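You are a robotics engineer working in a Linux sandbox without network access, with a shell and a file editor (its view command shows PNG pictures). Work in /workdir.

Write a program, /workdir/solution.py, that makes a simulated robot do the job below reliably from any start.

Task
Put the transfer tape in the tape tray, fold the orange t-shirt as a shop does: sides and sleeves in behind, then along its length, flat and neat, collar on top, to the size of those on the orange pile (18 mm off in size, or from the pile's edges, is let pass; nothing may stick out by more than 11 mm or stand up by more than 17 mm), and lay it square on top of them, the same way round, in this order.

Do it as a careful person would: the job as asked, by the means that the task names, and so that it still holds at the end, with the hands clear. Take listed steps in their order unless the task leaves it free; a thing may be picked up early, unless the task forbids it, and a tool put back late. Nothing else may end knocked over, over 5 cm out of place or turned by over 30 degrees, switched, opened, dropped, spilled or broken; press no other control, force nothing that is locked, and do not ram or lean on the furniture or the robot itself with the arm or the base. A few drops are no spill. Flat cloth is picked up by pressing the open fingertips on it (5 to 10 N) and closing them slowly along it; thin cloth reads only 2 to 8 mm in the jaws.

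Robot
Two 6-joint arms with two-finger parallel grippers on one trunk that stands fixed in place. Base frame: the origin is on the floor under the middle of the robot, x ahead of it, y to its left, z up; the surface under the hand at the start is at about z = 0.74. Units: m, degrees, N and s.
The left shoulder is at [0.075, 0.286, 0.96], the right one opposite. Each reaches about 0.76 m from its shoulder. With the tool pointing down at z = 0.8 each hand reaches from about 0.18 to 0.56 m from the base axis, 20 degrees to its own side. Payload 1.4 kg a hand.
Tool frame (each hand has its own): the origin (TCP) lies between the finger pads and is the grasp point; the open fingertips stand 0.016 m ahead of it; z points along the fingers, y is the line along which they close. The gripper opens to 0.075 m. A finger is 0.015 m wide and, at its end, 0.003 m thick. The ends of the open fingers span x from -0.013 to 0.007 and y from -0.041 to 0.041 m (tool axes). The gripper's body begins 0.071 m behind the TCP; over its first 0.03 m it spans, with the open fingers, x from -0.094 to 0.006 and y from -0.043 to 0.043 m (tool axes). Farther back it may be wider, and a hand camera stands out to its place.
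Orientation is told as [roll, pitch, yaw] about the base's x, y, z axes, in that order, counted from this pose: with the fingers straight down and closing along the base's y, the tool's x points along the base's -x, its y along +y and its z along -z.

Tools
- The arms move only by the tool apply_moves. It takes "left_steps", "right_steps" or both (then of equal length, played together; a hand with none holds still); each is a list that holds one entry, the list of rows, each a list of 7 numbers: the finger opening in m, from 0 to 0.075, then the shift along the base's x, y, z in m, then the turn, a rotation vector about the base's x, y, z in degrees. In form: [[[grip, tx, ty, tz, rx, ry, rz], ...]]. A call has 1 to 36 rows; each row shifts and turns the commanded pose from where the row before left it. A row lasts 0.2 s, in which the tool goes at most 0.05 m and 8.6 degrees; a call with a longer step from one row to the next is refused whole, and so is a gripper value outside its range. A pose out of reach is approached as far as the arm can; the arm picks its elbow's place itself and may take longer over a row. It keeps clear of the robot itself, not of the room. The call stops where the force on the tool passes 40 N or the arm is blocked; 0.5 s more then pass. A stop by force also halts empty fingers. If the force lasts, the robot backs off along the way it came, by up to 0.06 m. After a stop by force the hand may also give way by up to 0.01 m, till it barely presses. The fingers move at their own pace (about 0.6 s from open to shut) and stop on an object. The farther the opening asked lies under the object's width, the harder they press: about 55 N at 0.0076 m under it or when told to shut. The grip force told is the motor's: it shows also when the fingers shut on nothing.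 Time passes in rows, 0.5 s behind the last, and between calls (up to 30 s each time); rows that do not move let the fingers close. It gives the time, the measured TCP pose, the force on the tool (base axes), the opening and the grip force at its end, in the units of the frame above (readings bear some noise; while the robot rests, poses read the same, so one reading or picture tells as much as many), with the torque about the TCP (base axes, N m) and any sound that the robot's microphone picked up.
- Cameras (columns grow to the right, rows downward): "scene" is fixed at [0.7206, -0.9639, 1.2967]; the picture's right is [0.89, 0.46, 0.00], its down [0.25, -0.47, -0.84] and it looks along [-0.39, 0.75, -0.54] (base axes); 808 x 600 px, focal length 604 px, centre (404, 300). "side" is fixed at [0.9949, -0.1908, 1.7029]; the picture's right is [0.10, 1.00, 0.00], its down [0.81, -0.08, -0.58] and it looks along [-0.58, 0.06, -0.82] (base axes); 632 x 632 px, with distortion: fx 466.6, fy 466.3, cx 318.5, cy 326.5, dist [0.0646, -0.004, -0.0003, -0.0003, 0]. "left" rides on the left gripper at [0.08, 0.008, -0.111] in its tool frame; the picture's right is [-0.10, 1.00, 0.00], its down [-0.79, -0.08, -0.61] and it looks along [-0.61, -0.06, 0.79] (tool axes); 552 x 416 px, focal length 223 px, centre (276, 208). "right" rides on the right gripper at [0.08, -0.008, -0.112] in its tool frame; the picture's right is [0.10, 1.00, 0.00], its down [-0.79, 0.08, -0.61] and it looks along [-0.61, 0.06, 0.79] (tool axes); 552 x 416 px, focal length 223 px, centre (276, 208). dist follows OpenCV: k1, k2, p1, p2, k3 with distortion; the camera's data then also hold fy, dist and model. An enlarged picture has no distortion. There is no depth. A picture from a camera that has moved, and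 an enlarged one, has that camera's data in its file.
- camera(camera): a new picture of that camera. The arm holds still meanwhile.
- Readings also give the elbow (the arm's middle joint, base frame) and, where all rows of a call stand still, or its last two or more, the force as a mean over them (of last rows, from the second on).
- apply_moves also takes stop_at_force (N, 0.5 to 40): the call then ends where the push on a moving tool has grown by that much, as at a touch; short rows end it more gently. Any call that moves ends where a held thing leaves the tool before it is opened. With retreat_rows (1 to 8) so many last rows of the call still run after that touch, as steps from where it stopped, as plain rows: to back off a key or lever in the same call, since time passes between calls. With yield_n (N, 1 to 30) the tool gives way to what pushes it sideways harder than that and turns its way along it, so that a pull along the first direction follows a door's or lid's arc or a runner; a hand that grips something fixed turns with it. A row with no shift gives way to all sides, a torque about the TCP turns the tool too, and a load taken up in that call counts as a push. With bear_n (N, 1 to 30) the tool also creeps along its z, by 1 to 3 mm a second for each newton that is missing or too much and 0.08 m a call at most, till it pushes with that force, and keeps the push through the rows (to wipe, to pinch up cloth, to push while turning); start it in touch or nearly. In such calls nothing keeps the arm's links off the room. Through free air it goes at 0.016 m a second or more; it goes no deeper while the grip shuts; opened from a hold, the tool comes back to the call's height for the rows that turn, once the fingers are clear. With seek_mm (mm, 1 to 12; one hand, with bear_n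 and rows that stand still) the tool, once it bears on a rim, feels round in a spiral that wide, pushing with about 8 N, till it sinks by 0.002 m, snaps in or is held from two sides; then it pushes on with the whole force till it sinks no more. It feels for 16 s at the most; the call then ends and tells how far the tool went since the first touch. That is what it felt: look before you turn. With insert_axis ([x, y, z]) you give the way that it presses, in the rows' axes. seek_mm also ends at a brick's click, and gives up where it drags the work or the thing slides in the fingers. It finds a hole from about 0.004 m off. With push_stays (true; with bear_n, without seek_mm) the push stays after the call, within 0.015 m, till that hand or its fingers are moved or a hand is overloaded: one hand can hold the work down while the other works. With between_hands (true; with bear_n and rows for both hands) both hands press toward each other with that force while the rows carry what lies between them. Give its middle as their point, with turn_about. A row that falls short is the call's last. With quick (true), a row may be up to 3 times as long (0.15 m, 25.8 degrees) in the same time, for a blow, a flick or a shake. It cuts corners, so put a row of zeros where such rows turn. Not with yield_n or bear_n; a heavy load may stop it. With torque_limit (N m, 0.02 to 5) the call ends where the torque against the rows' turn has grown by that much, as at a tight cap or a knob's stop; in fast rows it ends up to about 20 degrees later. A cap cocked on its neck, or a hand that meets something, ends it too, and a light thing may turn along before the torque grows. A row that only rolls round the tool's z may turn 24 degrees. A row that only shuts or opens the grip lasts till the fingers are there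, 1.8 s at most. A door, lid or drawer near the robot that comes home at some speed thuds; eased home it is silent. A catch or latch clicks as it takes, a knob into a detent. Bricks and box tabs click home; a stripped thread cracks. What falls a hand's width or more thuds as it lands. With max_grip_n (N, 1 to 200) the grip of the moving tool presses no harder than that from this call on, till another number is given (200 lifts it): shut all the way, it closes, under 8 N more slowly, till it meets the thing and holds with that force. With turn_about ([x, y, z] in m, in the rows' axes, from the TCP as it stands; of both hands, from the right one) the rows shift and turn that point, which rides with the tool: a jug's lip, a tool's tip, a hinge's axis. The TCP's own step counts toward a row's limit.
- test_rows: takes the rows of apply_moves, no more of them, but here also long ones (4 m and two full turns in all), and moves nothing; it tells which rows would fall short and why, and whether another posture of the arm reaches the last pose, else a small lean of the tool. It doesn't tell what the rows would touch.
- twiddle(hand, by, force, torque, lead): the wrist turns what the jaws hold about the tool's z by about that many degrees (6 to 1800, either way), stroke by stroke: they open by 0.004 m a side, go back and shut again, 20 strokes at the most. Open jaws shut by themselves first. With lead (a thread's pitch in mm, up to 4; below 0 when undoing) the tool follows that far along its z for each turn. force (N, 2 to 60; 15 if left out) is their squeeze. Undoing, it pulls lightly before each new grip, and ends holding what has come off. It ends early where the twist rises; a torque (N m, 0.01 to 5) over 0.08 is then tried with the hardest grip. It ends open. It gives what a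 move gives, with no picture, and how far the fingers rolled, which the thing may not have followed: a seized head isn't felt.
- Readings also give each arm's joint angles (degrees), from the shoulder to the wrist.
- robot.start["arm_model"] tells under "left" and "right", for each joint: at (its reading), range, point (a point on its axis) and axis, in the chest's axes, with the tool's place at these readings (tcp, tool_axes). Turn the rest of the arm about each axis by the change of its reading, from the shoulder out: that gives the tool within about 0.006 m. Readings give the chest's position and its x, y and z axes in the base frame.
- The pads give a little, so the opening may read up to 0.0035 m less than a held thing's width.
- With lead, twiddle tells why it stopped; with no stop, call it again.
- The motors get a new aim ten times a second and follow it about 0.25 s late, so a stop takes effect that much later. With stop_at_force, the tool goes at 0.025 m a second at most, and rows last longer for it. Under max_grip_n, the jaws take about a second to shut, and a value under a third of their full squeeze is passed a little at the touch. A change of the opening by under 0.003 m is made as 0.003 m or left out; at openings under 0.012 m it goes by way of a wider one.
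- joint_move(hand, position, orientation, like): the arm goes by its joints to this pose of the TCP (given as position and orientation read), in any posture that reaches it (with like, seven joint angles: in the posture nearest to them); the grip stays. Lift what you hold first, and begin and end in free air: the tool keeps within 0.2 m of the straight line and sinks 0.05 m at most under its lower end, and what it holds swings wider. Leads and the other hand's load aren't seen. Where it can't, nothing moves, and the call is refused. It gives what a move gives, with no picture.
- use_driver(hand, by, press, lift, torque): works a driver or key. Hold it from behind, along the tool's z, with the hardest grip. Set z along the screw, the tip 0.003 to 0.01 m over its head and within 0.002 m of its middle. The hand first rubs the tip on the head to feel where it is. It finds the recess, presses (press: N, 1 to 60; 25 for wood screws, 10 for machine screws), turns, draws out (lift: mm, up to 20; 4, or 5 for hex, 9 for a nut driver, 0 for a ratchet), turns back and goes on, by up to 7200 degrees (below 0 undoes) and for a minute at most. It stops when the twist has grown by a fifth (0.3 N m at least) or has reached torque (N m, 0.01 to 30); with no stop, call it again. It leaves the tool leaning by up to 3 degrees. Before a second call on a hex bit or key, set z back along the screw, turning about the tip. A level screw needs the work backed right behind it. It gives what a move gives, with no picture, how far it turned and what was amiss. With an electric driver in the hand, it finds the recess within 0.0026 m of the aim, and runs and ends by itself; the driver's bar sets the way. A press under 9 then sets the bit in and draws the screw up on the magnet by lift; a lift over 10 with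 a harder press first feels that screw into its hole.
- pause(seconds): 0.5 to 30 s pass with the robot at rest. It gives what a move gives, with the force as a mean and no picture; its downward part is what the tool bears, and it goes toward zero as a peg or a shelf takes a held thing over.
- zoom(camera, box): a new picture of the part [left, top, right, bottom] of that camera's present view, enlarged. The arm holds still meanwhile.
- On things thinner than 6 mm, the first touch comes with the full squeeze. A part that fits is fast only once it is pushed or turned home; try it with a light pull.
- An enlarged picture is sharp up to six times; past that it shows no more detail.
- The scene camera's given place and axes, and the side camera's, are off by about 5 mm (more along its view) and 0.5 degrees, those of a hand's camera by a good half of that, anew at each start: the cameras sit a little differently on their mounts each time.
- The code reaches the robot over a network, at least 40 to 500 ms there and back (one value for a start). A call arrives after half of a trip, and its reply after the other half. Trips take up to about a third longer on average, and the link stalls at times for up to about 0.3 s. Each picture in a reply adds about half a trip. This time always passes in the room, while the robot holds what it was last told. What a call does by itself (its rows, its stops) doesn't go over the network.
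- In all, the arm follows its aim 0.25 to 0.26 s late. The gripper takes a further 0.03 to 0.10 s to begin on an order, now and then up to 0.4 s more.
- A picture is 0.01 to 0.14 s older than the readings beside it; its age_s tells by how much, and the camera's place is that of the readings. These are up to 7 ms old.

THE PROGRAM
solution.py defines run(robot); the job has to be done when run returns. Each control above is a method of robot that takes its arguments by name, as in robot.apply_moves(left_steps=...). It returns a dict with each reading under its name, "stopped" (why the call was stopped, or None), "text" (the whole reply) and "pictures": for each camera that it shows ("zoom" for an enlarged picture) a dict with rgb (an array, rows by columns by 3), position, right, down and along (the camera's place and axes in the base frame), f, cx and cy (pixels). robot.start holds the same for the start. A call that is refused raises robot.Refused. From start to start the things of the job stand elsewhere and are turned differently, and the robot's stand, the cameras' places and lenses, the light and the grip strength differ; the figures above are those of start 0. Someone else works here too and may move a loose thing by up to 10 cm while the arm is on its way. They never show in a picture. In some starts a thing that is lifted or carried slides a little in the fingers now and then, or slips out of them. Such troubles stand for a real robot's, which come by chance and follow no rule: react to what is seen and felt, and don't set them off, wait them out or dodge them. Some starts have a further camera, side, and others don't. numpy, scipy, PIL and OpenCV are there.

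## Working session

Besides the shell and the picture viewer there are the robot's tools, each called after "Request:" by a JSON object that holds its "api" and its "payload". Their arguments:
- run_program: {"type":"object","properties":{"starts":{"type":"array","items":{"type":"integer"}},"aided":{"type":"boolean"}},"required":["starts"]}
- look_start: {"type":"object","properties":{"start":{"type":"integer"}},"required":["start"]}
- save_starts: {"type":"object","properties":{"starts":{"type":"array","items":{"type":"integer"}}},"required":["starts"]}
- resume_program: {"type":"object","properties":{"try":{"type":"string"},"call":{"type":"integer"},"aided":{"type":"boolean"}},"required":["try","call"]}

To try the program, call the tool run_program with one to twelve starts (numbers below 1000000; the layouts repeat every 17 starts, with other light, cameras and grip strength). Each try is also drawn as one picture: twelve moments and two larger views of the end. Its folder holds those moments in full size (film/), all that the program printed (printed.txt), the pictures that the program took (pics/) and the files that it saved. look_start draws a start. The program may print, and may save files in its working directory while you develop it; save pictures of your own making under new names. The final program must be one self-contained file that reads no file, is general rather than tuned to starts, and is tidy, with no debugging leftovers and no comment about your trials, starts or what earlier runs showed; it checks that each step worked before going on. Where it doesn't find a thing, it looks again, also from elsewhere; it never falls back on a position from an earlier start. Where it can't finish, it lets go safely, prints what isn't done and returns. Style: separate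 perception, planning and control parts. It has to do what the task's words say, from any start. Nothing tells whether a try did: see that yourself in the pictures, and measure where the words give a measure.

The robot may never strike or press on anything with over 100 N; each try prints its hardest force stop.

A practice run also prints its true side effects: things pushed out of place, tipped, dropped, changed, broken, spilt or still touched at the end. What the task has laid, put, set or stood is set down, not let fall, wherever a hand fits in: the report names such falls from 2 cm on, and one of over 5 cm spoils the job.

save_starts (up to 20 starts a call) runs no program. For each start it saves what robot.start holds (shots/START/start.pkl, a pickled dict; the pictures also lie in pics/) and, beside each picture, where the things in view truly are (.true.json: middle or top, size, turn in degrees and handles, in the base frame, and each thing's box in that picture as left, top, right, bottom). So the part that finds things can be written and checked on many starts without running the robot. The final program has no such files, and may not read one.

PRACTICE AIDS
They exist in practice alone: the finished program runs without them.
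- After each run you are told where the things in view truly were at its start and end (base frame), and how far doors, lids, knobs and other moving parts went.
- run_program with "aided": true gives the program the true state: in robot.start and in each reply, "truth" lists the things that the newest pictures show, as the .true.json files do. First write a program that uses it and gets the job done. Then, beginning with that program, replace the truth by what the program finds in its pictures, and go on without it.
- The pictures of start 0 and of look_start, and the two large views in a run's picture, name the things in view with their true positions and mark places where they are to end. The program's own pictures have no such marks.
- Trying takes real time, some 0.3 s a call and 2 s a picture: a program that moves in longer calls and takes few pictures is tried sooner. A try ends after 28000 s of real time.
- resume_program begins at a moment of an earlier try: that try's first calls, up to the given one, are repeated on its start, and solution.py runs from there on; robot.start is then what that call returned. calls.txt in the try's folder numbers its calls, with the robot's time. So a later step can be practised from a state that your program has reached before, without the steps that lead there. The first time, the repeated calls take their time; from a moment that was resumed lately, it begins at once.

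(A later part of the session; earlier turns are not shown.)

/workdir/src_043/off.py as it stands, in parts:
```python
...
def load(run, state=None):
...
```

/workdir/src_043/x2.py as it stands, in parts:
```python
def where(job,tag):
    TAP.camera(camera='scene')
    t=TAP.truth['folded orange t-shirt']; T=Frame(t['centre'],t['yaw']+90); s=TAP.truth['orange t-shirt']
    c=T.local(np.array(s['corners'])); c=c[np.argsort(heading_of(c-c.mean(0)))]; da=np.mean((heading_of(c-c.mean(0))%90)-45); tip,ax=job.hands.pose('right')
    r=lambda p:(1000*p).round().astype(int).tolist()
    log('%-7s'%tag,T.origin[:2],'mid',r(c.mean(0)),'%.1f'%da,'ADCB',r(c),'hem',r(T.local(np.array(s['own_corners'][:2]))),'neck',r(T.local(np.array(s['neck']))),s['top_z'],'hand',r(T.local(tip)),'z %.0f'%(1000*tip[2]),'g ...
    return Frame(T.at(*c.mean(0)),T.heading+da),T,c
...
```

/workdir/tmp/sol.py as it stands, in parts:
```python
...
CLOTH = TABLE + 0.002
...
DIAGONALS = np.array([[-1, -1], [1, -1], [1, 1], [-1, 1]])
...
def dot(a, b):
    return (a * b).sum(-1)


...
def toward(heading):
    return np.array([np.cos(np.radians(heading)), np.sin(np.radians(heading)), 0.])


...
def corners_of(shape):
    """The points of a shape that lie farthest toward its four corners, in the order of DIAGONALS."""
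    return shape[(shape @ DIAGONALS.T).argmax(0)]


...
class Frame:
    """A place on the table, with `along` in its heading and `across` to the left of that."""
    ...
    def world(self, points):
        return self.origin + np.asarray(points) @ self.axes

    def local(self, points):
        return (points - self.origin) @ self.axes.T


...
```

```bash
cd /workdir/src; cat f_job.py z_dev.py; cat ed.py; cat ../tmp/v4.py; cat ../tmp/sum.sh
```

```text
# ---------------------------------------------------------------- the job

ATTEMPTS = 4
# Looks at the flat shirt: the spot on it, distance, twist of the tool and slant.
SURVEY_LOOKS = (((0.42, 0.13), 0.24, 80, (15, 0)), ((0.40, 0.10), 0.32, 0, (15, 0)),
                ((0.19, 0.20), 0.2, -30, (20, 15)), ((0.12, 0.21), 0.24, -90, (0, 0)),
                ((0.03, 0.09), 0.22, 20, (0, 0)), ((0.13, 0.2), 0.22, 80, (0, -10)),
                ((0.2, 0.08), 0.36, 45, (0, 0)))
CLOTH_LOOKS = ((60, (5, 0), 0.32), (-20, (0, 0), 0.34), (100, (20, 10), 0.32), (-70, (0, -10), 0.36), (20, (25, -10), 0.38))


class Job:
    def __init__(self, robot):
        self.hands = Hands(robot)
        self.planner = self.hands.planner
        self.shirt = self.tape = self.hub = self.packet = None

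    def look_at(self, targets, distance, twist=0., slant=(0., 0.), floor=0.83):
        """Pictures of one point for each hand given, taken together."""
        divide = (targets['left'][1] + targets['right'][1]) / 2 if len(targets) == 2 else None
        self.hands.travel({hand: self.planner.view_pose(hand, at_height(target, TABLE), distance, twist, slant, divide, floor)
                           for hand, target in targets.items()}, WIDE_OPEN)
        return self.hands.look(targets)

    def look_over_table(self, x=0.42, twist=0.):
        return [view for y in (0.45, 0.14)
                for view in self.look_at({hand: (x, SIDE[hand] * y) for hand in HANDS}, 0.42, twist)]

    def search(self, name, find, views=()):
        """Looks for a thing in the views at hand, then all over the table."""
        found = find(views) if views else None
        for x, twist in ((0.42, 0), (0.55, 60), (0.3, -60)):
            if found is None:
                found = find(self.look_over_table(x, twist))
        if found is None:
            raise Trouble(f'the {name} is not to be seen')
        return found

    def survey(self):
        """Finds the shirt, by it the errors of both arms, and then the other things."""
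        for attempt in range(ATTEMPTS):
            views = self.look_over_table(0.42 + 0.03 * attempt, 20 * attempt)
            shirt = match_shape(cloth_map(views, CLOTH), SHIRT, range(-180, 180, 4))[0]
            for (u, v), distance, twist, slant in SURVEY_LOOKS:
                spots = sorted([shirt.at(u, v), shirt.at(u, -v)], key=lambda spot: -spot[1])
                views += self.look_at(dict(zip(HANDS, spots)), distance, twist, slant, 0.81)
            self.shirt, misfits = calibrate({'left': views[::2], 'right': views[1::2]}, shirt)
            log('shirt', self.shirt.origin, self.shirt.heading, np.round(misfits, 1), [a.errors.round(1).tolist() for a in self.hands.arms.values()])  # DEV
            if len(misfits) >= len(views) - 3 and np.percentile(misfits, 80) < 2:
                break
        else:
            raise Trouble('the shirt is not seen lying flat')
        self.planner.tray = self.search('tray', find_tray, views)
        self.tape = self.search('tape', find_tape, views)
        self.measure_pile(views)

    def look_round(self, target, find):
        """Looks at a folded shirt from three sides, and from farther off if it isn't found."""
        for attempt in range(ATTEMPTS):
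            views = [view for twist, slant in ((-70, (0, -20)), (0, (0, 0)), (70, (0, 20)))
                     for view in self.look_at({'right': target}, 0.34 + 0.03 * attempt, twist + 10 * attempt, slant, 0.87)]
            try:
                return find(views)
            except Trouble as trouble:
                log('   not found:', trouble)  # DEV
                if attempt == ATTEMPTS - 1:
                    raise

    def measure_pile(self, views):
        near = self.search('pile', lambda views: find_other_cloth(views, self.shirt), views)
        self.planner.pile, self.hub = self.look_round(near, lambda views: find_pile(views, near))
        log('pile', self.planner.pile.frame.origin, self.planner.pile.frame.heading, np.round(self.planner.pile[1:4], 4))  # DEV

    def check_pile(self):
        """Measures the pile anew if its print is no longer where it was."""
        views = self.look_at({'right': self.hub}, 0.34, floor=0.87)
        with suppress(Trouble):
            log('   hub moved', find_hub(views, self.hub, self.hub[2:]) - self.hub)  # DEV
            if length(find_hub(views, self.hub, self.hub[2:]) - self.hub) < 0.012:
                return
        self.planner.pile, self.hub = self.look_round(self.hub, lambda views: find_pile(views, self.hub))

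    # ---- the tape

    def put_tape_away(self):
        """Brings the roll to the tray, by way of the table's middle if no one hand reaches both."""
        for _ in range(2 * ATTEMPTS):
            tray = self.planner.tray
            owner = 'left' if tray.frame.origin[1] > 0 else 'right'
            views = self.look_at({owner: tray.frame.origin}, 0.27)
            tray = self.planner.tray = self.search('tray', find_tray, views)
            if outside(self.tape, tray) < 0:
                self.tape = self.search('tape', find_tape, views)
            log('tape', self.tape, 'tray', tray.frame.origin)  # DEV
            if outside(self.tape, tray) < -0.015:
                return
            grips = self.planner.roll_grips(owner, [self.tape, tray.frame.origin + 0.003 * UP])
            hand = owner if grips else next(hand for hand in HANDS if hand != owner)
            grips = grips or self.planner.roll_grips(hand, [self.tape, HANDOVER])
            if not grips:
                raise Trouble('the tape is out of reach')
            self.hands.rest([other for other in HANDS if other != hand])
            self.tape = self.search('tape', find_tape, self.carry_tape(hand, *grips, tray if hand == owner else None))
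            self.hands.rest([hand] if hand != owner else [])
        raise Trouble('the tape does not get into the tray')

    def carry_tape(self, hand, grip, goal, tray):
        """One try at moving the roll; gives pictures of where the try ended."""
        hands = self.hands
        hands.hover({hand: grip}, WIDE_OPEN)
        views = hands.look([hand])
        seen = find_tape(views)
        log('   grip', hand, grip[0], grip[1][:, 2], 'seen', seen)  # DEV
        if seen is None or length((seen - self.tape) * FLAT) > 0.022:
            return views
        grip = grip[0] + (seen - self.tape) * FLAT, grip[1]
        hands.settle({hand: raised(grip, 0.025)})
        hands.settle({hand: grip})
        hands.grip([hand], 0, max_grip_n=15)
        taken = hands.pose(hand)
        log('   taken', taken[0], hands.gap(hand))  # DEV
        if hands.holds_roll(hand):
            goal = raised(goal, taken[0][2] - grip[0][2])
            hands.settle({hand: raised(taken, CARRY_HEIGHT)}, 0.005)
            hands.swing({hand: raised(goal, CARRY_HEIGHT)}, None, 0.016, 0.16)
        if hands.holds_roll(hand):
            hands.settle({hand: raised(goal, CARRY_HEIGHT)}, 0.005)
            if tray and not tray_is_under(hands.look([hand])[0], tray):
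                log('   tray gone')  # DEV
                goal = taken
                hands.swing({hand: raised(goal, CARRY_HEIGHT)}, None, 0.016, 0.16)
            hands.settle({hand: raised(goal, 0.016)}, 0.004)
            hands.bear([hand], 2)
        log('   down', hands.pose(hand)[0], hands.gap(hand))  # DEV
        hands.release([hand], 0.064, max_grip_n=200)
        return self.look_at({hand: hands.pose(hand)[0]}, 0.24)

    # ---- looking at the shirt

    @property
    def width(self):
        return self.planner.pile.width - V['less']

    def see_cloth(self, shape, spots, measure=lambda *seen: None):
        """Looks at the shirt, more and more, till its known outline is found and can be measured."""
        views, expected = [], self.shirt
        for twist, slant, distance in CLOTH_LOOKS:
            views += self.look_at({hand: self.shirt.at(*spot) for hand, spot in spots.items()}, distance, twist, slant)
            if len(views) >= 2 * len(spots):
                frame, agreement = match_shape(cloth_map(views, CLOTH, self.planner.pile), shape,
                                               expected.heading + np.arange(-30, 31, 3))
                log('   seen', frame.origin, frame.heading, agreement)  # DEV
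                if agreement > 0.6:
                    with suppress(Trouble):
                        outline = outline_of(views, CLOTH + 0.002, self.planner.pile)
                        self.shirt = fit_shape(outline, frame, shape)
                        return Cloth(self.shirt, shape, measure(self.shirt, outline, self.width / 2))
        raise Trouble('the shirt does not lie as it should')

    def see_flat(self):
        return self.see_cloth(SHIRT, {'left': (0.36, 0), 'right': (0.12, 0)})

    def see_open_side(self):
        return self.see_cloth(folded_outline(left=self.width / 2), {'left': (0.36, -0.01), 'right': (0.12, -0.03)},
                              measure_open_side)

    def see_strip(self):
        """The shirt with both sides in; its frame then lies midway between the folds."""
        half = self.width / 2
        strip = self.see_cloth(folded_outline(half, half), {'left': (0.32, 0), 'right': (0.05, 0)}, measure_strip)
        self.shirt, width, shoulders = strip.marks
        log('strip', self.shirt.origin, self.shirt.heading, 'width %.4f' % width, shoulders)  # DEV
        truth(self.shirt)  # DEV
        return Cloth(self.shirt, strip.shape, (width, shoulders))

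    def see_packet(self):
        self.hands.rest(['left'])
        self.packet = self.look_round(self.shirt.origin, lambda views: find_packet(views, self.shirt))
        log('packet', self.packet.frame.origin, self.packet.frame.heading, 'turned', self.packet.frame.heading - self.shirt.heading, np.round(self.packet[1:4], 4))  # DEV
        truth(self.packet.frame)  # DEV
        self.shirt = self.packet.frame
        return self.packet

    def see_on_pile(self):
        pile = self.planner.pile
        return self.look_round(pile.frame.origin, lambda views: find_on_pile(views, self.packet, pile))

    # ---- handling the shirt

    def handle(self, see, act, cloth=None):
        """Acts on the shirt as it was seen; after a mishap, lets go, looks again and tries anew."""
        for attempt in range(ATTEMPTS):
            try:
                return act(see() if attempt or not cloth else cloth, attempt)
            except Mishap as mishap:
                log('   MISHAP', mishap)  # DEV
                self.hands.let_go()
                if attempt == ATTEMPTS - 1:
                    raise

    def approach(self, cloth, paths, opening, attempt):
        """Brings the hands over the paths' beginning; on a first try, checks that the shirt still lies there."""
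        log('   plan %.2f' % self.planner.last[0], self.planner.last[1])  # DEV
        self.hands.hover(step_of(paths, 0), opening)
        if not attempt and not lies_at(self.hands.look(paths), cloth.frame, cloth.shape, self.planner.pile):
            raise Mishap('the shirt was moved')

    def take(self, cloth, paths, opening, thickness, attempt):
        self.approach(cloth, paths, opening + DEEPER * attempt, attempt)
        self.hands.pinch(step_of(paths, 0), thickness * 0.9 ** attempt)

    def slide_into_place(self, see, plan, cloth=None):
        """Slides the shirt till it is seen where the plan wants it; gives that last sight of it."""
        def slide(cloth, attempt):
            paths, goal = plan(cloth)
            self.approach(cloth, paths, 0.07, attempt)
            self.hands.slide(paths)
            return goal

        for _ in range(ATTEMPTS):
            self.shirt = goal = self.handle(see, slide, cloth)
            cloth = see()
            middle = cloth.shape.mean(0)
            log('slid to', goal.at(*middle), goal.heading, 'off', cloth.frame.at(*middle) - goal.at(*middle), cloth.frame.heading - goal.heading)  # DEV
            if abs(wrap(cloth.frame.heading - goal.heading)) < 12 and length(cloth.frame.at(*middle) - goal.at(*middle)) < 0.035:
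                return cloth
        raise Trouble('the shirt does not slide into place')

    def flip(self, shirt, attempt):
        paths, laid = self.planner.flip(shirt.frame, self.width / 2)
        self.take(shirt, paths, 0.034, THICK_PINCH, attempt)
        self.hands.carry(step_of(paths, slice(6)), 0.18)
        self.hands.carry(step_of(paths, slice(5, None)), 0.14)
        self.hands.release(HANDS)
        self.shirt = laid

    def fold_side(self, shirt, attempt):
        fold, hem_corner, cuff = shirt.marks
        log('flipped', self.shirt.origin, self.shirt.heading, 'near', self.shirt.local(fold.origin), fold.heading, 'hem', self.shirt.local(hem_corner), 'sleeve', self.shirt.local(cuff.origin))  # DEV
        paths = self.planner.side_fold(fold, hem_corner, cuff, self.width, DEEPER * attempt)
        self.take(shirt, paths, 0.03, THIN_PINCH, attempt)
        self.hands.carry(paths, 0.12)
        self.hands.stroke_out(step_of(paths, -1), 0.035 * fold.across)
        self.shirt = Frame(fold.at(0, -self.width / 2), fold.heading)

    def fold_collar(self, strip, attempt):
        width, shoulders = strip.marks
        grips = {hand: point + [0.02 + DEEPER * attempt, 0] for hand, point in shoulders.items()}
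        paths = self.planner.collar_lift(strip.frame, grips)
        self.take(strip, paths, 0.03, 0.0021, attempt)
        self.hands.carry(paths, 0.14)
        hem = find_hem(outline_of(self.hands.look(HANDS), CLOTH + 0.004, self.planner.pile), strip.frame, width)
        log('   hem', strip.frame.local(hem.origin), hem.heading - strip.frame.heading, grips)  # DEV
        paths = self.planner.collar_lay(hem, grips)
        log('   lay', self.planner.last)  # DEV
        self.hands.carry({hand: [self.hands.pose(hand)] + path[:-1] for hand, path in paths.items()}, 0.12)
        self.hands.stroke_out(step_of(paths, -1), 0.08 * hem.along)
        self.shirt = Frame(hem.at(-HALF_LENGTH / 2), hem.heading)

    def drag(self, packet, attempt):
        self.check_pile()
        paths = self.planner.drag(packet, DEEPER * attempt)
        self.take(packet, paths, 0.05, THICK_PINCH, attempt)
        self.hands.carry(step_of(paths, slice(10)), 0.09)  # DEV
        snap('drag', self.planner.pile.frame.at(0.08, 0.1), 0.4, ('scene',))  # DEV
        paths = step_of(paths, slice(9, None))  # DEV
        self.hands.carry(paths, 0.09)
        self.hands.settle(step_of(paths, -1))
        self.hands.release(['right'], 0.03)

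    def tug(self, paths, inward):
        """Pinches a corner from outside, with the inner finger all but at rest, and pulls it."""
        log('   plan %.2f' % self.planner.last[0], self.planner.last[1])  # DEV
        self.hands.hover(step_of(paths, 0), 0.04)
        self.hands.pinch(step_of(paths, 0), THIN_PINCH, 0.016 * inward)
        self.hands.carry(paths, 0.05)
        self.hands.settle(step_of(paths, -1))
        self.hands.release(['right'], 0.03)

    # ---- the steps

    def fold_first_side(self):
        """Turns the shirt across, lifts it by the line of one fold and lays it face down with that side on its back."""
        shirt = self.slide_into_place(self.see_flat, self.planner.spin, Cloth(self.shirt, SHIRT, None))
        self.handle(self.see_flat, self.flip, shirt)

    def fold_second_side(self):
        self.handle(self.see_open_side, self.fold_side)

    def fold_in_half(self):
        """Lifts the strip by its shoulders and lays them on the hem, so that the collar comes on top."""
        self.handle(self.see_strip, self.fold_collar, self.slide_into_place(self.see_strip, self.planner.strip_slide))

    def lay_on_pile(self):
        self.handle(self.see_packet, self.drag, self.slide_into_place(self.see_packet, self.planner.packet_slide))

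    def square_on_pile(self):
        """Tugs at the shirt's corners till it lies square; the more tugs it took, the more is let pass."""
        misses = np.zeros(4)
        for tolerance in np.linspace(0.009, 0.014, 7):
            packet, corners = self.see_on_pile()
            deviation = self.planner.deviation(packet)
            log('on pile', np.r_[1000 * self.planner.berth(packet).local(packet.frame.origin), wrap(packet.frame.heading - self.planner.pile.frame.heading), 1000 * deviation].round(1)); on_pile(self)  # DEV
            plan = deviation > tolerance and tolerance < 0.014 and self.planner.tug(packet, corners, misses)
            if not plan:
                break
            paths, inward, corner = plan
            try:
                self.tug(paths, inward)
            except Mishap as mishap:
                log('   MISHAP', mishap)  # DEV
                self.hands.let_go()
                misses[corner] += 1
        if deviation > 0.018:
            raise Trouble('the shirt does not come to lie square')


# ---------------------------------------------------------------- dev
import os, re, pickle, time
np.set_printoptions(precision=4, suppress=True, linewidth=220)
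def log(*a):
    with open('log.txt', 'a') as f: print(*a, file=f)
def which(): return int(re.search(r'start(\d+)', os.getcwd()).group(1))
class Tap:
    def __init__(s, robot, calls=0):
        s.robot = robot; s.start = dict(robot.start); s.Refused = robot.Refused; s.calls = calls; s.truth = {}; s.t0 = time.time(); s.t = 0; s.note(s.start); s.pics = dict(s.start.get('pictures') or {}); s.n = 0
    def note(s, r):
        for t in r.get('truth') or []:
            if 'centre' in t and not (t['name'].startswith('folded') and t['centre'][2] < 0.76): s.truth[t['name']] = t
        s.t = r.get('t', s.t)
    def __getattr__(s, name):
        def call(**kw):
            r = getattr(s.robot, name)(**kw); s.calls += 1; s.note(r)
            if name == 'apply_moves':
                extra = [l for l in r['text'].split('\n') if not l.startswith(('t:', 'left_', 'right_', 'chest', 'left joints allow', 'right joints allow', 'stops so', 'hardest', 'truth'))]
                if extra: log('   NOTE', s.calls, extra)
                if r['stopped']: log('   STOPPED', s.calls, r['stopped'])
            return r
        return call
TAP = None; SEEN = []
_picture = Hands.picture
def picture(s, hand):
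    p = _picture(s, hand)
    SEEN.append((TAP.calls, hand, {**p, 'rgb': cv2.imencode('.png', p['rgb'])[1]}, s.reading(hand), s.gap(hand), dict(TAP.truth), s.arms[hand].errors))
    return p
Hands.picture = picture
def say(job, tag, hands=HANDS):
    h = job.hands
    log('%-9s #%d t=%.0f rt=%.0f' % (tag, TAP.calls, TAP.t, time.time() - TAP.t0), *['| %s %s F%s gap %.1f' % (k[0], h.pose(k)[0], h.reply[k + '_force'], 1000 * h.gap(k)) for k in hands])
def snap(tag, X, size=0.45, cams=('side',)):
    for c in cams:
        if c not in TAP.pics:
            try: TAP.pics[c] = TAP.camera(camera=c)['pictures'][c]
            except TAP.Refused: c = 'scene'; TAP.pics[c] = TAP.pics.get(c) or TAP.camera(camera=c)['pictures'][c]
        p = TAP.pics[c]; d = np.asarray(X) - p['position']; z = d @ p['along']
        u = p['f'] * (d @ p['right']) / z + p['cx']; v = p['f'] * (d @ p['down']) / z + p['cy']; s = p['f'] * size / z / 2; H, W = p['rgb'].shape[:2]
        box = [int(max(0, u - s * 1.33)), int(max(0, v - s)), int(min(W, u + s * 1.33)), int(min(H, v + s))]
        if box[2] - box[0] < 10 or box[3] - box[1] < 10: continue
        TAP.n += 1; cv2.imwrite('z%02d_%s_%s.jpg' % (TAP.n, tag, c), TAP.zoom(camera=c, box=box)['pictures']['zoom']['rgb'][:, :, ::-1])
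def truth(frame=None, tag=''):
    t = TAP.truth.get('orange t-shirt')
    if t:
        f = (lambda p: (np.c_[frame.local(np.array(p).reshape(-1, 3)), np.array(p).reshape(-1, 3)[:, 2] - TABLE] * 1000).round().astype(int).tolist()) if frame else (lambda p: p)
        log('   TRUTH', tag, {k: f(t[k]) for k in ('corners', 'own_corners', 'neck')}, t['top_z'])
def on_pile(job):
    t = TAP.truth.get('folded orange t-shirt'); s = TAP.truth.get('orange t-shirt')
    snap('pile', job.planner.pile.frame.origin + 0.04 * UP, 0.3, ('scene',))
    if t and s:
        T = Frame(t['centre'], t['yaw'] + 90); c = T.local(np.array(s['corners'])); c = c[np.argsort(heading_of(c - c.mean(0)))]; r = lambda p: (1000 * p).round().astype(int).tolist()
        log('   ONPILE mid', r(c.mean(0)), '%.1f' % np.mean((heading_of(c - c.mean(0)) % 90) - 45), 'ADCB', r(c), 'neck', r(T.local(np.array(s['neck']))), s['top_z'], 'pile seen', r(T.local(job.planner.pile.frame.origin)), '%.1f' % (job.planner.pile.frame.heading - T.heading))
def flat(o):
    if isinstance(o, Frame): return ('Frame', o.origin, o.heading)
    if isinstance(o, Box): return ('Box', [flat(x) for x in o])
    return o
def unflat(o):
    if isinstance(o, tuple) and isinstance(o[0], str): return Frame(*o[1:]) if o[0] == 'Frame' else Box(*map(unflat, o[1]))
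    return o
def checkpoint(job, tag):
    log('== CHECKPOINT', tag, 'call', TAP.calls, 't=%.0f rt=%.0f' % (TAP.t, time.time() - TAP.t0))
    pickle.dump(dict(calls=TAP.calls, start={k: v for k, v in TAP.start.items() if k in ('arm_model', 'chest position', 'chest axes')}, reply={k: v for k, v in job.hands.reply.items() if k != 'pictures'}, opening=job.hands.opening,
                     errors={h: a.errors for h, a in job.hands.arms.items()}, boxes=[flat(job.planner.pile), flat(job.planner.tray)], state={k: flat(v) for k, v in vars(job).items() if k not in ('hands', 'planner')}), open('state_%s.pkl' % tag, 'wb'))
def begin(robot, resume=None):
    global TAP
    st = pickle.load(open(resume, 'rb')) if resume else None
    TAP = Tap(robot, st['calls'] if st else 0)
    if st: TAP.start.update({**st['reply'], **st['start']})
    job = Job(TAP)
    if st:
        job.hands.opening = st['opening']
        for h in HANDS: job.hands.arms[h].errors = st['errors'][h]
        job.planner.pile, job.planner.tray = map(unflat, st['boxes'])
        for k, v in st['state'].items(): setattr(job, k, unflat(v))
    return job
def run(robot):
    import traceback
    try: main(robot)
    except Exception: log(traceback.format_exc())
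    finally: pickle.dump(SEEN, open('seen.pkl', 'wb'))
def side_view(job, hand, target, tag, azimuth=None, base_z=TABLE):
    hands, P = job.hands, job.planner; opts = []
    for x, y, off, lean in product(np.arange(0.3, 0.62, 0.04), np.arange(-0.6, 0.4, 0.05), (-36, 36), (35, 45)):
        tip = np.array([x, y, 0.785]); d = length((target - tip) * FLAT); yaw = heading_of(target - tip) + off
        if 0.25 < d < 0.65 and outside(tip, P.pile) > 0.08: opts.append((tip, tool(yaw, lean, yaw), d))
    f = P.worst_faults(hand, np.array([o[0] for o in opts]), np.array([o[1] for o in opts]))
    cost = 100 * f + np.array([o[2] + (0 if azimuth is None else abs((heading_of(target - o[0]) - azimuth + 90) % 180 - 90) / 30) for o in opts])
    tip, axes, _ = opts[cost.argmin()]
    hands.travel({hand: (tip, axes)}, 0.002); v = hands.look([hand])[0]; c, A = v.camera()
    look = unit((target - c) * FLAT); right = np.cross(look, UP)
    G = np.dstack(np.meshgrid(np.arange(-0.18, 0.18, 0.0005), np.arange(0.09, -0.02, -0.0005)))
    pts = at_height(target, base_z) + G[..., :1] * right + G[..., 1:] * UP
    px = v.pixels(pts).reshape(-1, 2); lo, hi = np.maximum(px.min(0) - 2, 0), np.minimum(px.max(0) + 2, [552, 416])
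    z = TAP.zoom(camera=hand, box=[int(lo[0]), int(lo[1]), int(hi[0]), int(hi[1])])['pictures']['zoom']
    zv = View(z, hands.arms[hand], hands.reading(hand), 0.075)
    R = zv.given_axes @ v.given_axes.T; rot, sh = displacement(v.chain, v.arm.errors)
    Az = rot @ v.given_axes @ turn(v.arm.errors[15:18]) @ v.given_axes.T @ zv.given_axes
    im = sample(z['rgb'][:, :, ::-1].copy(), zv.pixels(pts, (c, Az)))
    for h in (0, 21, 38): im[180 - 2 * h, ::6] = (0, 255, 0)
    t = TAP.truth.get('orange t-shirt')
    cv2.putText(im, '%d %s az %.0f camz %.0f top %.0f' % (which(), tag, heading_of(look), 1000 * (c[2] - base_z), 1000 * (t['top_z'] - base_z) if t else 0), (4, 16), 0, 0.5, (0, 200, 0), 1)
    TAP.n += 1; cv2.imwrite('s%02d_%s.jpg' % (TAP.n, tag), im)
def sub(f,a,b):
    s=open(f).read(); assert s.count(a)==1,(f,a,s.count(a)); open(f,'w').write(s.replace(a,b))
def between(f,a,b,new):
    s=open(f).read(); i=s.index(a); j=s.index(b,i) if b else len(s); open(f,'w').write(s[:i]+new+s[j:])
import sys; sys.path.insert(0,'/workdir/src')
from off import *
from multiprocessing import Pool
sol.log=lambda *a:0
def work(d):
    run=d.split('/')[-1]; out=[]
    try: st=state(run,'lay_on_pile')
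    except Exception: return out
    arms,views=load(run); pile=st['pile']; pk=st['state']['packet']
    vs=[v for v in views if v.call>st['calls'] and v.hand=='right']; n=sum(l.startswith('on pile') for l in open(d+'/log.txt'))
    pv=[v for v in views if v.call<st['calls']][-5:-2]
    for k in range(n):
        g=vs[3*k:3*k+3]
        try: o=silhouette(g,pile.frame.origin,pile.top+0.006)
        except Trouble: continue
        T=g[-1].truth; t=T['folded orange t-shirt']; TF=Frame(t['centre'],t['yaw']+90); c=TF.local(np.array(T['orange t-shirt']['corners'])); c=c[np.argsort(heading_of(c-c.mean(0)))]
        try: old=find_on_pile(g,pk,pile)[0].frame; old=np.r_[pile.frame.local(old.origin),old.heading-pile.frame.heading]
        except Trouble: old=None
        try: hub=pile.frame.local(find_hub(g,pile.frame.origin,TABLE+np.arange(0.05,0.09,0.001)))
        except Trouble: hub=None
        out.append(dict(run=run,k=k,sil=pile.frame.local(o.points),pile=pile.shape,size=pile[1:3],pk=pk.shape,truth=c,old=old,hub=hub,seen=np.r_[TF.local(pile.frame.origin),wrap(pile.frame.heading-TF.heading)]))
    return out
if __name__=='__main__':
    ds=[d for r in sys.argv[1:] for d in sorted(glob.glob(f'/workdir/runs/{r}_start*'))]
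    D=sum(Pool(4).map(work,ds),[]); pickle.dump(D,open('/workdir/tmp/onpile.pkl','wb')); print(len(D))
    F=[d for d in D if d['k']==0]; S=np.array([np.r_[1000*d['seen'][:2],d['seen'][2],1000*np.array(d['size'])] for d in F]); print('pile seen',S.mean(0),S.std(0))
    print('pile corners',(1000*np.mean([corners_of(d['pile']) for d in F],0)).round().tolist()); print('packet corners',(1000*np.mean([corners_of(d['pk']) for d in F],0)).round().tolist())
    print('true',(1000*np.mean([d['truth']-d['truth'].mean(0) for d in F],0)).round().tolist())
for d in runs/$1_start*; do echo "=== ${d##*start} $(head -1 $d/log.txt | grep -oE "'(${2:-xx})': [0-9.]+" | tr -d "' " | tr '\n' ' ')"; grep -E "^strip|^packet|ONPILE|on pile \[|MISHAP|tug at|Trouble:|Error|unsettled|NOTE|STOPPED" $d/log.txt | sed -E 's/^strip.*width ([0-9.]+).*/S\1/; s/^packet.*turned (-?[0-9]+\.[0-9]).*\[([0-9. ]+) 0.765.*/P[\2]t\1/; s/ +/ /g; s/^ ONPILE (.*) pile seen.*/\n   \1\n/; s/NOTE ([0-9]+) ..(left|right) hand out of reach[^(]*\(row [0-9]+: (.{28}).*/N\1 \2 \3/; s/ tug at ([0-9]) \[[^]]*\] by/tug\1/' | cut -c1-170 | tr '\n' '|' | sed 's/||/\n/g; s/|$/\n/'; done
```

```bash
cd /workdir; cat src/off.py; cat > tmp/w1.py <<'EOF'
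import sys; sys.path.insert(0,'/workdir/src')
from off import *
D=pickle.load(open('/workdir/tmp/onpile.pkl','rb'))
def rigid(P,Q,w=None):
    w=np.ones(len(P)) if w is None else w
    p=(P*w[:,None]).sum(0)/w.sum(); q=(Q*w[:,None]).sum(0)/w.sum(); A=P-p; B=Q-q
    th=np.arctan2((w*(A[:,0]*B[:,1]-A[:,1]*B[:,0])).sum(),(w*dot(A,B)).sum()); R=np.array([[np.cos(th),-np.sin(th)],[np.sin(th),np.cos(th)]])
    return np.r_[q-R@p,np.degrees(th)]
M=np.array([[-115,-102],[116,-93],[114,102],[-115,93]])/1000
rows=[]
for d in D:
    s=d['seen']; F=Frame(s[:2],s[2]); c=F.local(np.c_[d['truth'],np.full(4,CLOTH)])   # truth in measured-pile frame
    sc=corners_of(d['sil']); pc=corners_of(d['pile'])
    out=dot(sc-pc,DIAGONALS)/np.sqrt(2)
    print(d['run'][4:],d['k'],'truth',(1000*c).round().astype(int).tolist(),'sil-tr',(1000*(sc-c)).round().astype(int).tolist(),'out',(1000*out).round().astype(int).tolist())
EOF
python3 tmp/w1.py | tail -60
```

```text
import sys, glob; sys.path.insert(0,'/workdir/tmp'); sys.path.insert(0,'/workdir/dev')
from sol import *
import sol
sol.log=print
from mont import mont
def load(run, state=None):
    seen=pickle.load(open(f'/workdir/runs/{run}/seen.pkl','rb'))
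    arms={h:Arm(np.array([0.06,0.3*SIDE[h],0.96])) for h in HANDS}; views=[]
    for call,h,pic,reading,gap,tr,*e in seen:
        if e: arms[h].errors=e[0]
        pic['rgb']=cv2.imdecode(pic['rgb'],1); v=View(pic,arms[h],reading,gap); v.rgb=pic['rgb']; v.hand=h; v.call=call; v.truth=tr; views.append(v)
    if state:
        st=pickle.load(open(state if '/' in state else f'/workdir/runs/{run}/state_{state}.pkl','rb'))
        for h in HANDS: arms[h].errors=st['errors'][h]
    return arms,views
def true_shirt(t):
    c=np.array(t['own_corners']); n=np.array(t['neck']); hem=c[np.argsort(-length(c-n))[:2]].mean(0)
    return Frame(n,heading_of(hem-n))
def overlay(v,polys=(),z=CLOTH,edges=True):
    im=v.rgb[:,:,::-1].copy()
    if edges:
        for p in v.edge: cv2.circle(im,tuple(int(x) for x in p),1,(255,0,0),-1)
    for P in polys:
        P=np.vstack([np.linspace(a,b,20) for a,b in zip(P,np.roll(P,-1,0))]); px=v.pixels(P)
        for a,b in zip(px,px[1:]):
            if a[0]!=-99 and b[0]!=-99: cv2.line(im,tuple(int(x*4-2) for x in a),tuple(int(x*4-2) for x in b),(0,255,0),1,cv2.LINE_AA,2)
    return im
def ortho(views,frame,box,z=0.75,cell=0.0009):
    """best-view mosaic, u to the right, v up"""
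    G=np.dstack(np.meshgrid(np.arange(box[0],box[1],cell),np.arange(box[3],box[2],-cell))); P=frame.world(G); P[...,2]=z
    out=np.zeros(P.shape,np.uint8); best=np.full(P.shape[:2],9.)
    for v in views:
        px=v.pixels(P); im=sample(v.rgb[:,:,::-1].copy(),px); c=v.camera()[0]
        bad=cv2.dilate((sample(v.dark.astype(np.float32),px,1.)>0.5).astype(np.uint8)&(px[...,1]>165),np.ones((9,9)))>0
        bad|=(px.min(-1)<2)|(px[...,0]>550)|(px[...,1]>414)
        d=length(P-c)**2/(c[2]-z)+bad*3
        m=d<best; out[m]=im[m]; best[m]=d[m]
    return out
def state(run,tag):
    st=pickle.load(open(f'/workdir/runs/{run}/state_{tag}.pkl','rb')); st['state']={k:unflat(v) for k,v in st['state'].items()}; st['pile']=unflat(st['boxes'][0]); return st
def label(im,t): cv2.putText(im,str(t),(4,18),0,0.6,(0,160,0),2); return im
def grid(ims,cols,out='/workdir/tmp/m.png'):
    H=max(i.shape[0] for i in ims); W=max(i.shape[1] for i in ims)
    ims=[np.pad(i,((0,H-i.shape[0]),(0,W-i.shape[1]),(0,0))) for i in ims]
    while len(ims)%cols: ims.append(ims[0]*0)
    cv2.imwrite(out,np.vstack([np.hstack(ims[i:i+cols]) for i in range(0,len(ims),cols)]))
start355 3 truth [[-123, -74], [119, -114], [145, 82], [-88, 119]] sil-tr [[-2, -4], [-1, 8], [-6, -5], [-7, -4]] out [4, 23, 16, 11]
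start355 4 truth [[-125, -76], [118, -112], [141, 88], [-104, 120]] sil-tr [[7, -11], [-1, 6], [-8, -3], [-7, -6]] out [6, 23, 17, 21]
start355 5 truth [[-128, -85], [119, -111], [138, 87], [-109, 112]] sil-tr [[-1, -2], [-2, 5], [-5, -4], [-7, -7]] out [14, 23, 16, 19]
start356 0 truth [[-107, -104], [130, -103], [133, 89], [-100, 92]] sil-tr [[-7, 0], [-3, 4], [-2, -1], [-3, 1]] out [13, 24, 16, 2]
start356 1 truth [[-107, -103], [130, -102], [133, 90], [-112, 91]] sil-tr [[-7, -1], [-5, 3], [-3, -1], [-3, 3]] out [13, 23, 15, 11]
start357 0 truth [[-112, -95], [137, -79], [128, 111], [-114, 95]] sil-tr [[-3, -6], [-2, 1], [-1, -1], [-5, 1]] out [14, 15, 27, 16]
start357 1 truth [[-130, -93], [115, -98], [121, 95], [-123, 99]] sil-tr [[-6, -2], [0, 1], [-1, 0], [-7, -1]] out [25, 14, 11, 25]
start360 0 truth [[-114, -100], [124, -79], [115, 113], [-121, 86]] sil-tr [[-4, -5], [-1, -2], [0, 0], [0, 8]] out [18, 10, 23, 15]
start360 1 truth [[-113, -97], [121, -82], [116, 112], [-121, 87]] sil-tr [[-4, 0], [-1, 0], [0, -1], [0, 7]] out [12, 9, 22, 15]
start360 2 truth [[-111, -98], [123, -83], [116, 112], [-119, 87]] sil-tr [[-5, 0], [0, 2], [0, 0], [-1, 7]] out [12, 11, 22, 15]
start360 3 truth [[-114, -98], [122, -85], [115, 111], [-120, 88]] sil-tr [[-11, 1], [-3, -1], [0, 0], [-1, 5]] out [17, 10, 22, 16]
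start361 0 truth [[-107, -94], [132, -83], [127, 112], [-108, 99]] sil-tr [[-4, -4], [-2, -4], [-1, -3], [-5, -3]] out [9, 18, 26, 12]
start361 1 truth [[-126, -89], [115, -95], [123, 99], [-113, 103]] sil-tr [[0, -6], [-2, -7], [-2, -2], [-6, -4]] out [18, 17, 14, 18]
start362 0 truth [[-105, -101], [122, -103], [130, 96], [-103, 96]] sil-tr [[-2, -4], [-3, -1], [0, -2], [-2, 2]] out [10, 23, 21, 8]
start362 1 truth [[-126, -104], [103, -115], [118, 83], [-114, 92]] sil-tr [[-4, -7], [-3, -1], [0, -1], [-3, 1]] out [31, 18, 5, 13]
start362 2 truth [[-97, -94], [132, -84], [135, 112], [-101, 101]] sil-tr [[-2, -3], [-2, -2], [-3, -3], [-2, 2]] out [-1, 18, 33, 10]
start362 3 truth [[-119, -98], [108, -103], [120, 96], [-116, 96]] sil-tr [[-4, -6], [-3, -1], [-1, -2], [-3, 1]] out [21, 13, 14, 17]
start362 4 truth [[-100, -89], [126, -85], [131, 115], [-105, 106]] sil-tr [[-6, -1], [-2, -1], [-2, -4], [-2, 3]] out [-1, 14, 33, 17]
start362 5 truth [[-113, -99], [106, -104], [121, 98], [-115, 97]] sil-tr [[-7, -3], [-2, -1], [-2, -2], [-5, 0]] out [17, 13, 15, 17]
start362 6 truth [[-102, -92], [119, -91], [127, 111], [-108, 104]] sil-tr [[-2, -4], [-1, 0], [-3, -5], [-1, 3]] out [1, 13, 26, 17]
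start363 0 truth [[-103, -98], [130, -106], [141, 91], [-92, 103]] sil-tr [[-1, -9], [-5, -1], [-2, -3], [-6, 1]] out [10, 29, 21, 7]
start363 1 truth [[-107, -98], [129, -95], [131, 103], [-113, 104]] sil-tr [[-5, -6], [-4, -3], [-2, -3], [-5, 1]] out [14, 23, 22, 22]
start364 0 truth [[-106, -102], [132, -87], [125, 116], [-108, 105]] sil-tr [[-13, 0], [-3, -4], [-1, -3], [-8, 4]] out [16, 18, 26, 22]
start365 0 truth [[-112, -104], [128, -101], [124, 100], [-105, 93]] sil-tr [[-5, -5], [-2, 0], [1, -2], [-3, 3]] out [17, 26, 18, 7]
start365 1 truth [[-97, -95], [139, -87], [131, 116], [-99, 98]] sil-tr [[-3, -6], [-4, 6], [-3, -6], [-1, 5]] out [0, 18, 28, 6]
start365 2 truth [[-131, -102], [110, -112], [119, 92], [-111, 96]] sil-tr [[0, -6], [-3, 0], [0, 0], [-4, 2]] out [27, 20, 10, 13]
start365 3 truth [[-111, -94], [130, -95], [130, 112], [-100, 103]] sil-tr [[-2, -7], [-1, 1], [-3, -6], [-3, 2]] out [8, 24, 25, 10]
start365 4 truth [[-129, -103], [111, -108], [119, 97], [-114, 95]] sil-tr [[-3, -3], [0, -1], [0, -2], [-4, 1]] out [26, 22, 12, 13]
start365 5 truth [[-113, -91], [130, -94], [138, 101], [-97, 105]] sil-tr [[-2, -5], [-1, 2], [-10, -2], [-2, 3]] out [7, 22, 21, 9]
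start365 6 truth [[-128, -107], [116, -105], [120, 98], [-115, 88]] sil-tr [[0, -5], [0, 0], [0, -2], [-6, 1]] out [28, 22, 13, 11]
start366 0 truth [[-108, -102], [110, -93], [106, 103], [-119, 94]] sil-tr [[-9, 5], [-4, -1], [-1, 4], [-5, -2]] out [13, 10, 15, 18]
start367 0 truth [[-114, -103], [123, -93], [120, 111], [-114, 103]] sil-tr [[0, -8], [5, -4], [3, -2], [-4, 0]] out [16, 23, 25, 19]
start368 0 truth [[-85, -76], [97, -109], [163, 58], [-65, 78]] sil-tr [[-22, -9], [5, -10], [-56, 27], [-35, 8]] out [-5, 23, -4, -4]
start368 1 truth [[-67, -73], [118, -86], [159, 60], [-63, 79]] sil-tr [[-39, -13], [1, -8], [-25, 22], [-36, 8]] out [-5, 17, 14, -4]
start368 2 truth [[-99, -103], [93, -114], [145, 44], [-95, 52]] sil-tr [[9, -12], [-3, -6], [-38, 36], [-3, 35]] out [6, 15, -7, -4]
start368 3 truth [[-61, -143], [114, -115], [131, 60], [-105, 5]] sil-tr [[1, -5], [-8, -5], [-24, 20], [6, 82]] out [7, 26, -6, -4]
start368 4 truth [[-61, -143], [114, -115], [131, 60], [-105, 5]] sil-tr [[2, -6], [-11, -8], [-25, 20], [7, 83]] out [7, 26, -7, -4]
start368 5 truth [[-44, -123], [146, -47], [103, 106], [-91, 23]] sil-tr [[-62, 39], [-25, -60], [-1, -1], [-8, 63]] out [-5, 28, 8, -4]
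start368 6 truth [[-72, -150], [95, -117], [46, 82], [-122, -18]] sil-tr [[11, -2], [1, 0], [61, -1], [23, 105]] out [11, 17, -6, -4]
start369 0 truth [[-106, -102], [125, -84], [112, 127], [-115, 101]] sil-tr [[-9, -8], [3, -3], [1, -7], [-4, 2]] out [19, 14, 24, 18]
start369 1 truth [[-125, -98], [105, -99], [110, 115], [-119, 104]] sil-tr [[-7, -5], [2, -3], [1, -3], [-4, 3]] out [25, 10, 17, 24]
start369 2 truth [[-125, -99], [105, -97], [110, 115], [-118, 104]] sil-tr [[-8, -5], [3, -4], [0, -2], [-3, 3]] out [26, 10, 17, 23]
start370 0 truth [[-107, -98], [128, -63], [104, 129], [-126, 98]] sil-tr [[0, -8], [-1, -7], [-2, -5], [-2, 2]] out [13, 3, 21, 26]
start370 1 truth [[-121, -93], [112, -77], [106, 118], [-125, 106]] sil-tr [[-10, -4], [-1, -7], [0, -3], [-2, 1]] out [24, 2, 17, 30]
start370 2 truth [[-112, -95], [122, -91], [120, 107], [-114, 102]] sil-tr [[2, -11], [1, -5], [1, -2], [-2, 0]] out [15, 19, 21, 19]
start371 0 truth [[-87, -98], [128, -112], [145, 84], [-78, 99]] sil-tr [[-11, 0], [-13, -11], [-5, -2], [-18, -8]] out [-2, 33, 19, -4]
start371 1 truth [[-131, -112], [71, -147], [120, 55], [-104, 76]] sil-tr [[-3, -5], [19, 25], [-14, 21], [5, 14]] out [37, 15, -10, -3]
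start371 2 truth [[-80, -113], [92, -129], [136, 101], [-78, 79]] sil-tr [[-1, -6], [7, 24], [-6, 2], [-17, 14]] out [1, 9, 26, -4]
start371 3 truth [[-97, -133], [66, -151], [124, 77], [-96, 64]] sil-tr [[-4, -7], [23, 42], [-5, 0], [-2, 26]] out [30, 5, 1, -3]
start372 0 truth [[-111, -89], [122, -117], [148, 69], [-72, 100]] sil-tr [[14, -23], [-27, -21], [-18, 0], [-30, -12]] out [10, 29, 3, -3]
start372 1 truth [[-121, -90], [118, -115], [128, 87], [-114, 103]] sil-tr [[-2, -9], [3, 2], [1, 3], [-4, 0]] out [18, 30, 16, 19]
start372 2 truth [[-127, -91], [113, -110], [113, 92], [-128, 101]] sil-tr [[1, -11], [3, -6], [2, 1], [-2, 0]] out [22, 29, 9, 26]
start372 3 truth [[-118, -87], [124, -102], [119, 109], [-118, 107]] sil-tr [[-1, -9], [5, 0], [2, -3], [-4, -1]] out [12, 27, 23, 24]
start373 0 truth [[-107, -96], [125, -112], [141, 83], [-86, 98]] sil-tr [[-2, -12], [-29, -26], [-7, 1], [-8, 1]] out [12, 28, 14, -2]
start373 1 truth [[-107, -102], [123, -110], [131, 87], [-93, 95]] sil-tr [[-3, -10], [-27, -28], [-4, 0], [-9, 0]] out [15, 28, 10, 0]
start373 2 truth [[-104, -100], [124, -109], [127, 88], [-90, 96]] sil-tr [[-3, -12], [-28, -28], [-23, 4], [-8, 2]] out [14, 28, -2, -1]
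start373 3 truth [[-95, -97], [124, -108], [126, 88], [-84, 94]] sil-tr [[-5, -12], [-7, -5], [2, 1], [-27, -11]] out [6, 25, 12, -2]
start373 4 truth [[-109, -87], [121, -111], [129, 86], [-86, 96]] sil-tr [[-3, -10], [-21, -20], [-6, 2], [-26, -13]] out [6, 25, 8, -2]
start373 5 truth [[-90, -103], [122, -111], [118, 108], [-82, 97]] sil-tr [[-23, 6], [-8, 1], [6, -2], [-31, -15]] out [6, 21, 22, -1]
start373 6 truth [[-110, -84], [113, -117], [123, 92], [-83, 99]] sil-tr [[-4, -11], [-19, -11], [6, 0], [-29, -14]] out [6, 19, 15, 0]
```

```bash
cd /workdir; cat > tmp/w2.py <<'EOF'
import sys; sys.path.insert(0,'/workdir/src')
from off import *
D=pickle.load(open('/workdir/tmp/onpile.pkl','rb'))
def rigid(P,Q):
    p=P.mean(0); q=Q.mean(0); A=P-p; B=Q-q
    th=np.arctan2((A[:,0]*B[:,1]-A[:,1]*B[:,0]).sum(),dot(A,B).sum()); R=np.array([[np.cos(th),-np.sin(th)],[np.sin(th),np.cos(th)]])
    return np.r_[q-R@p,np.degrees(th)], np.abs(P@R.T+q-R@p-Q).max()
M=np.array([[-115,-102],[116,-93],[114,102],[-115,93]])/1000
def place(x,S): return Frame(x[:2],np.degrees(x[2]/0.14)).world(S)[:,:2]
def soft_corners(S,t=0.002):
    w=np.exp((S@DIAGONALS.T-(S@DIAGONALS.T).max(0))/t); return (w.T@S)/w.sum(0)[:,None]
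def est_corners(d,model,t=0.002):
    pc=corners_of(d['pile']); sc=soft_corners(d['sil'],t); out=(d['sil']@DIAGONALS.T).max(0)-dot(pc,DIAGONALS); vis=out/1.414>0.004
    def res(x):
        P=place(x,model); return np.where(vis[:,None],P-sc,np.maximum(dot(P-sc,DIAGONALS),0)[:,None]/2).ravel()
    x=least_squares(res,np.zeros(3),loss='soft_l1',f_scale=0.005).x; return np.r_[x[:2],np.degrees(x[2]/0.14)]
def est_dirs(d,model,heads,grow=3):
    dirs=np.array([toward(h)[:2] for h in heads]).T; seen=(d['sil']@dirs).max(0); bare=(d['pile']@dirs).max(0)
    def res(x): return np.r_[np.maximum((place(x,model)@dirs).max(0)+x[3],bare)-seen,grow*x[3]]
    x=min((least_squares(res,g+(0,),loss='soft_l1',f_scale=0.003,max_nfev=25) for g in [(0,0,0),(0,0,.015),(0,0,-.015)]),key=lambda f:f.cost).x; return np.r_[x[:2],np.degrees(x[2]/0.14)]
MS=np.mean([soft_corners(d['pk']) for d in D if d['k']==0],0); print((1000*MS).round().tolist())
E={}
for d in D:
    s=d['seen']; F=Frame(s[:2],s[2]); c=F.local(np.c_[d['truth'],np.full(4,CLOTH)]); t,mis=rigid(M,c)
    if mis>0.016: continue
    sym=DIAGONALS*np.abs(soft_corners(d['pk'])).mean(0)
    for name,e in dict(old=d['old'],M=est_corners(d,M),Mg=est_corners(d,M*1.02),sym=est_corners(d,sym),pk=est_corners(d,soft_corners(d['pk'])),M4=est_corners(d,M,0.004),M1=est_corners(d,M,0.001),
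        dirs=est_dirs(d,M,[h+k for h in (45,135,225,315) for k in (-25,-12,0,12,25)],0.3)).items():
        if e is not None: E.setdefault(name,[]).append((e-t)*[1000,1000,1])
for k,v in E.items(): v=np.array(v); print(k,len(v),'mean',v.mean(0).round(1),'sd',v.std(0).round(1),'max',np.abs(v-v.mean(0)).max(0).round(1))
EOF
python3 tmp/w2.py
```

```text
[[-111.0, -100.0], [114.0, -97.0], [110.0, 98.0], [-114.0, 100.0]]
old 92 mean [-2.  -3.5  0.8] sd [4.2 4.2 1.7] max [21.  10.3  5.4]
M 92 mean [-2.8 -2.2 -0.3] sd [3.3 3.7 1.3] max [ 9.  16.2  6.5]
Mg 92 mean [-3.  -2.1 -0.2] sd [3.7 3.5 1.4] max [12.5 14.7  6.1]
sym 92 mean [-2.9 -2.3  1.2] sd [3.  3.5 1.4] max [ 8.3 13.4  6.7]
pk 92 mean [-2.8 -2.6  0.9] sd [3.6 4.5 1.9] max [13.8 15.4  6.7]
M4 92 mean [-3.1 -2.3 -0.3] sd [3.4 3.4 1.4] max [11.7 14.8  6.7]
M1 92 mean [-2.7 -2.2 -0.2] sd [3.3 3.9 1.3] max [ 9.4 16.8  6.5]
dirs 92 mean [-3.4 -2.4 -0.6] sd [2.7 3.9 1.4] max [10.6 24.   5.7]
```

```bash
cd /workdir; python3 - <<'EOF'
s=open('tmp/w2.py').read()
i=s.index("E={}")
s=s[:i]+'''E={}; S0=DIAGONALS*[0.115,0.0975]
for d in D:
    t,mis=rigid(S0,d['truth'])
    if mis>0.018: continue
    sym=DIAGONALS*np.abs(soft_corners(d['pk'])).mean(0); symh=DIAGONALS*np.abs(corners_of(d['pk'])).mean(0)
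    box=DIAGONALS*(np.ptp(d['pk'],axis=0)/2-0.007)
    for name,e in dict(old=d['old'],S0=est_corners(d,S0),sym=est_corners(d,sym),symh=est_corners(d,symh,0.0002),sym4=est_corners(d,DIAGONALS*np.abs(soft_corners(d['pk'],.004)).mean(0),.004),box=est_corners(d,box),
        dirs=est_dirs(d,sym,[h+k for h in (45,135,225,315) for k in (-25,-12,0,12,25)],0.3),dirs2=est_dirs(d,box,range(0,360,10),0.3),dirs3=est_dirs(d,box,[h+k for h in (45,135,225,315) for k in (-30,-15,0,15,30)],1)).items():
        if e is not None: E.setdefault(name,[]).append((e-t)*[1000,1000,1])
for k,v in E.items(): v=np.array(v); print(k,len(v),'mean',v.mean(0).round(1),'sd',v.std(0).round(1),'max',np.abs(v-v.mean(0)).max(0).round(1),'p90',np.percentile(np.abs(v),90,axis=0).round(1))
'''
open('tmp/w2.py','w').write(s)
EOF
python3 tmp/w2.py; python3 - <<'EOF'
import pickle,numpy as np
seen=pickle.load(open('/workdir/runs/044_start367/seen.pkl','rb'))
t=seen[-1][5]
for k,v in t.items(): print(k,v)
EOF
```

```text
[[-111.0, -100.0], [114.0, -97.0], [110.0, 98.0], [-114.0, 100.0]]
old 93 mean [ 0.5 -0.6 -0.8] sd [4.8 4.1 1.9] max [21.5 12.4  8.2] p90 [7.8 6.6 3.4]
S0 93 mean [-0.2  0.7 -0.4] sd [4.5 3.8 1.5] max [15.4 17.2  6.1] p90 [6.7 5.3 2.4]
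sym 93 mean [-0.4  0.5 -0.3] sd [4.4 3.3 1.5] max [14.7 14.9  5.9] p90 [6.5 4.4 2.5]
symh 93 mean [-0.3  0.5 -0.3] sd [4.6 3.7 1.5] max [15.9 17.3  5.8] p90 [7.1 5.1 2.6]
sym4 93 mean [-0.7  0.5 -0.4] sd [4.3 3.1 1.5] max [13.8 13.7  6. ] p90 [6.2 5.1 2.5]
box 93 mean [-0.1  0.5 -0.4] sd [4.6 2.9 1.4] max [15.6 13.1  4. ] p90 [6.5 4.  2.3]
dirs 93 mean [-0.7  0.1 -0.2] sd [3.8 3.4 1.7] max [11.1 19.7  5.8] p90 [5.5 4.5 2.8]
dirs2 93 mean [-0.3 -0.4 -0.5] sd [3.5 3.5 1.5] max [ 9.7 19.   6.4] p90 [5.6 4.4 2.4]
dirs3 93 mean [-0.5 -0.1 -0.3] sd [3.7 3.1 1.6] max [10.5 15.8  5.4] p90 [5.5 4.1 2.5]
transfer tape {'name': 'transfer tape', 'centre': [0.496, 0.4, 0.754], 'size': [0.052, 0.049, 0.02], 'yaw': 78.0, 'tilt': 0, 'foot_top_z': [0.744, 0.764]}
orange t-shirt {'name': 'orange t-shirt', 'centre': [0.28, -0.444, 0.792], 'corners': [[0.421, -0.345, 0.79], [0.187, -0.338, 0.802], [0.173, -0.543, 0.783], [0.41, -0.549, 0.777]], 'top_z': 0.815, 'own_corners': [[0.417, -0.42, 0.795], [0.412, -0.491, 0.793], [0.259, -0.429, 0.786], [0.294, -0.491, 0.795]], 'lies_open': 0.28, 'neck': [0.384, -0.454, 0.787]}
folded orange t-shirt {'name': 'folded orange t-shirt', 'centre': [0.291, -0.441, 0.771], 'size': [0.215, 0.244, 0.021], 'yaw': -94.0, 'tilt': 0, 'foot_top_z': [0.761, 0.781]}
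tape tray {'name': 'tape tray', 'centre': [0.5, 0.4, 0.754], 'size': [0.13, 0.11, 0.028], 'yaw': -90.0, 'tilt': 0, 'foot_top_z': [0.74, 0.768]}
mailer leaflet {'name': 'mailer leaflet', 'centre': [0.821, 0.08, 0.873], 'size': [0.42, 0.193, 0.265], 'yaw': 90.0, 'tilt': 0, 'foot_top_z': [0.74, 1.005]}
blue mailer tuck flap {'name': 'blue mailer tuck flap', 'centre': [0.987, 0.08, 0.741], 'handles': [[0.966, 0.08, 0.741]], 'moves': 'turns', 'axis': [0.0, 1.0, 0.0], 'pivot': [1.016, 0.08, 0.741], 'now': -0.0, 'shut_open': [90.0, 0.0]}
```

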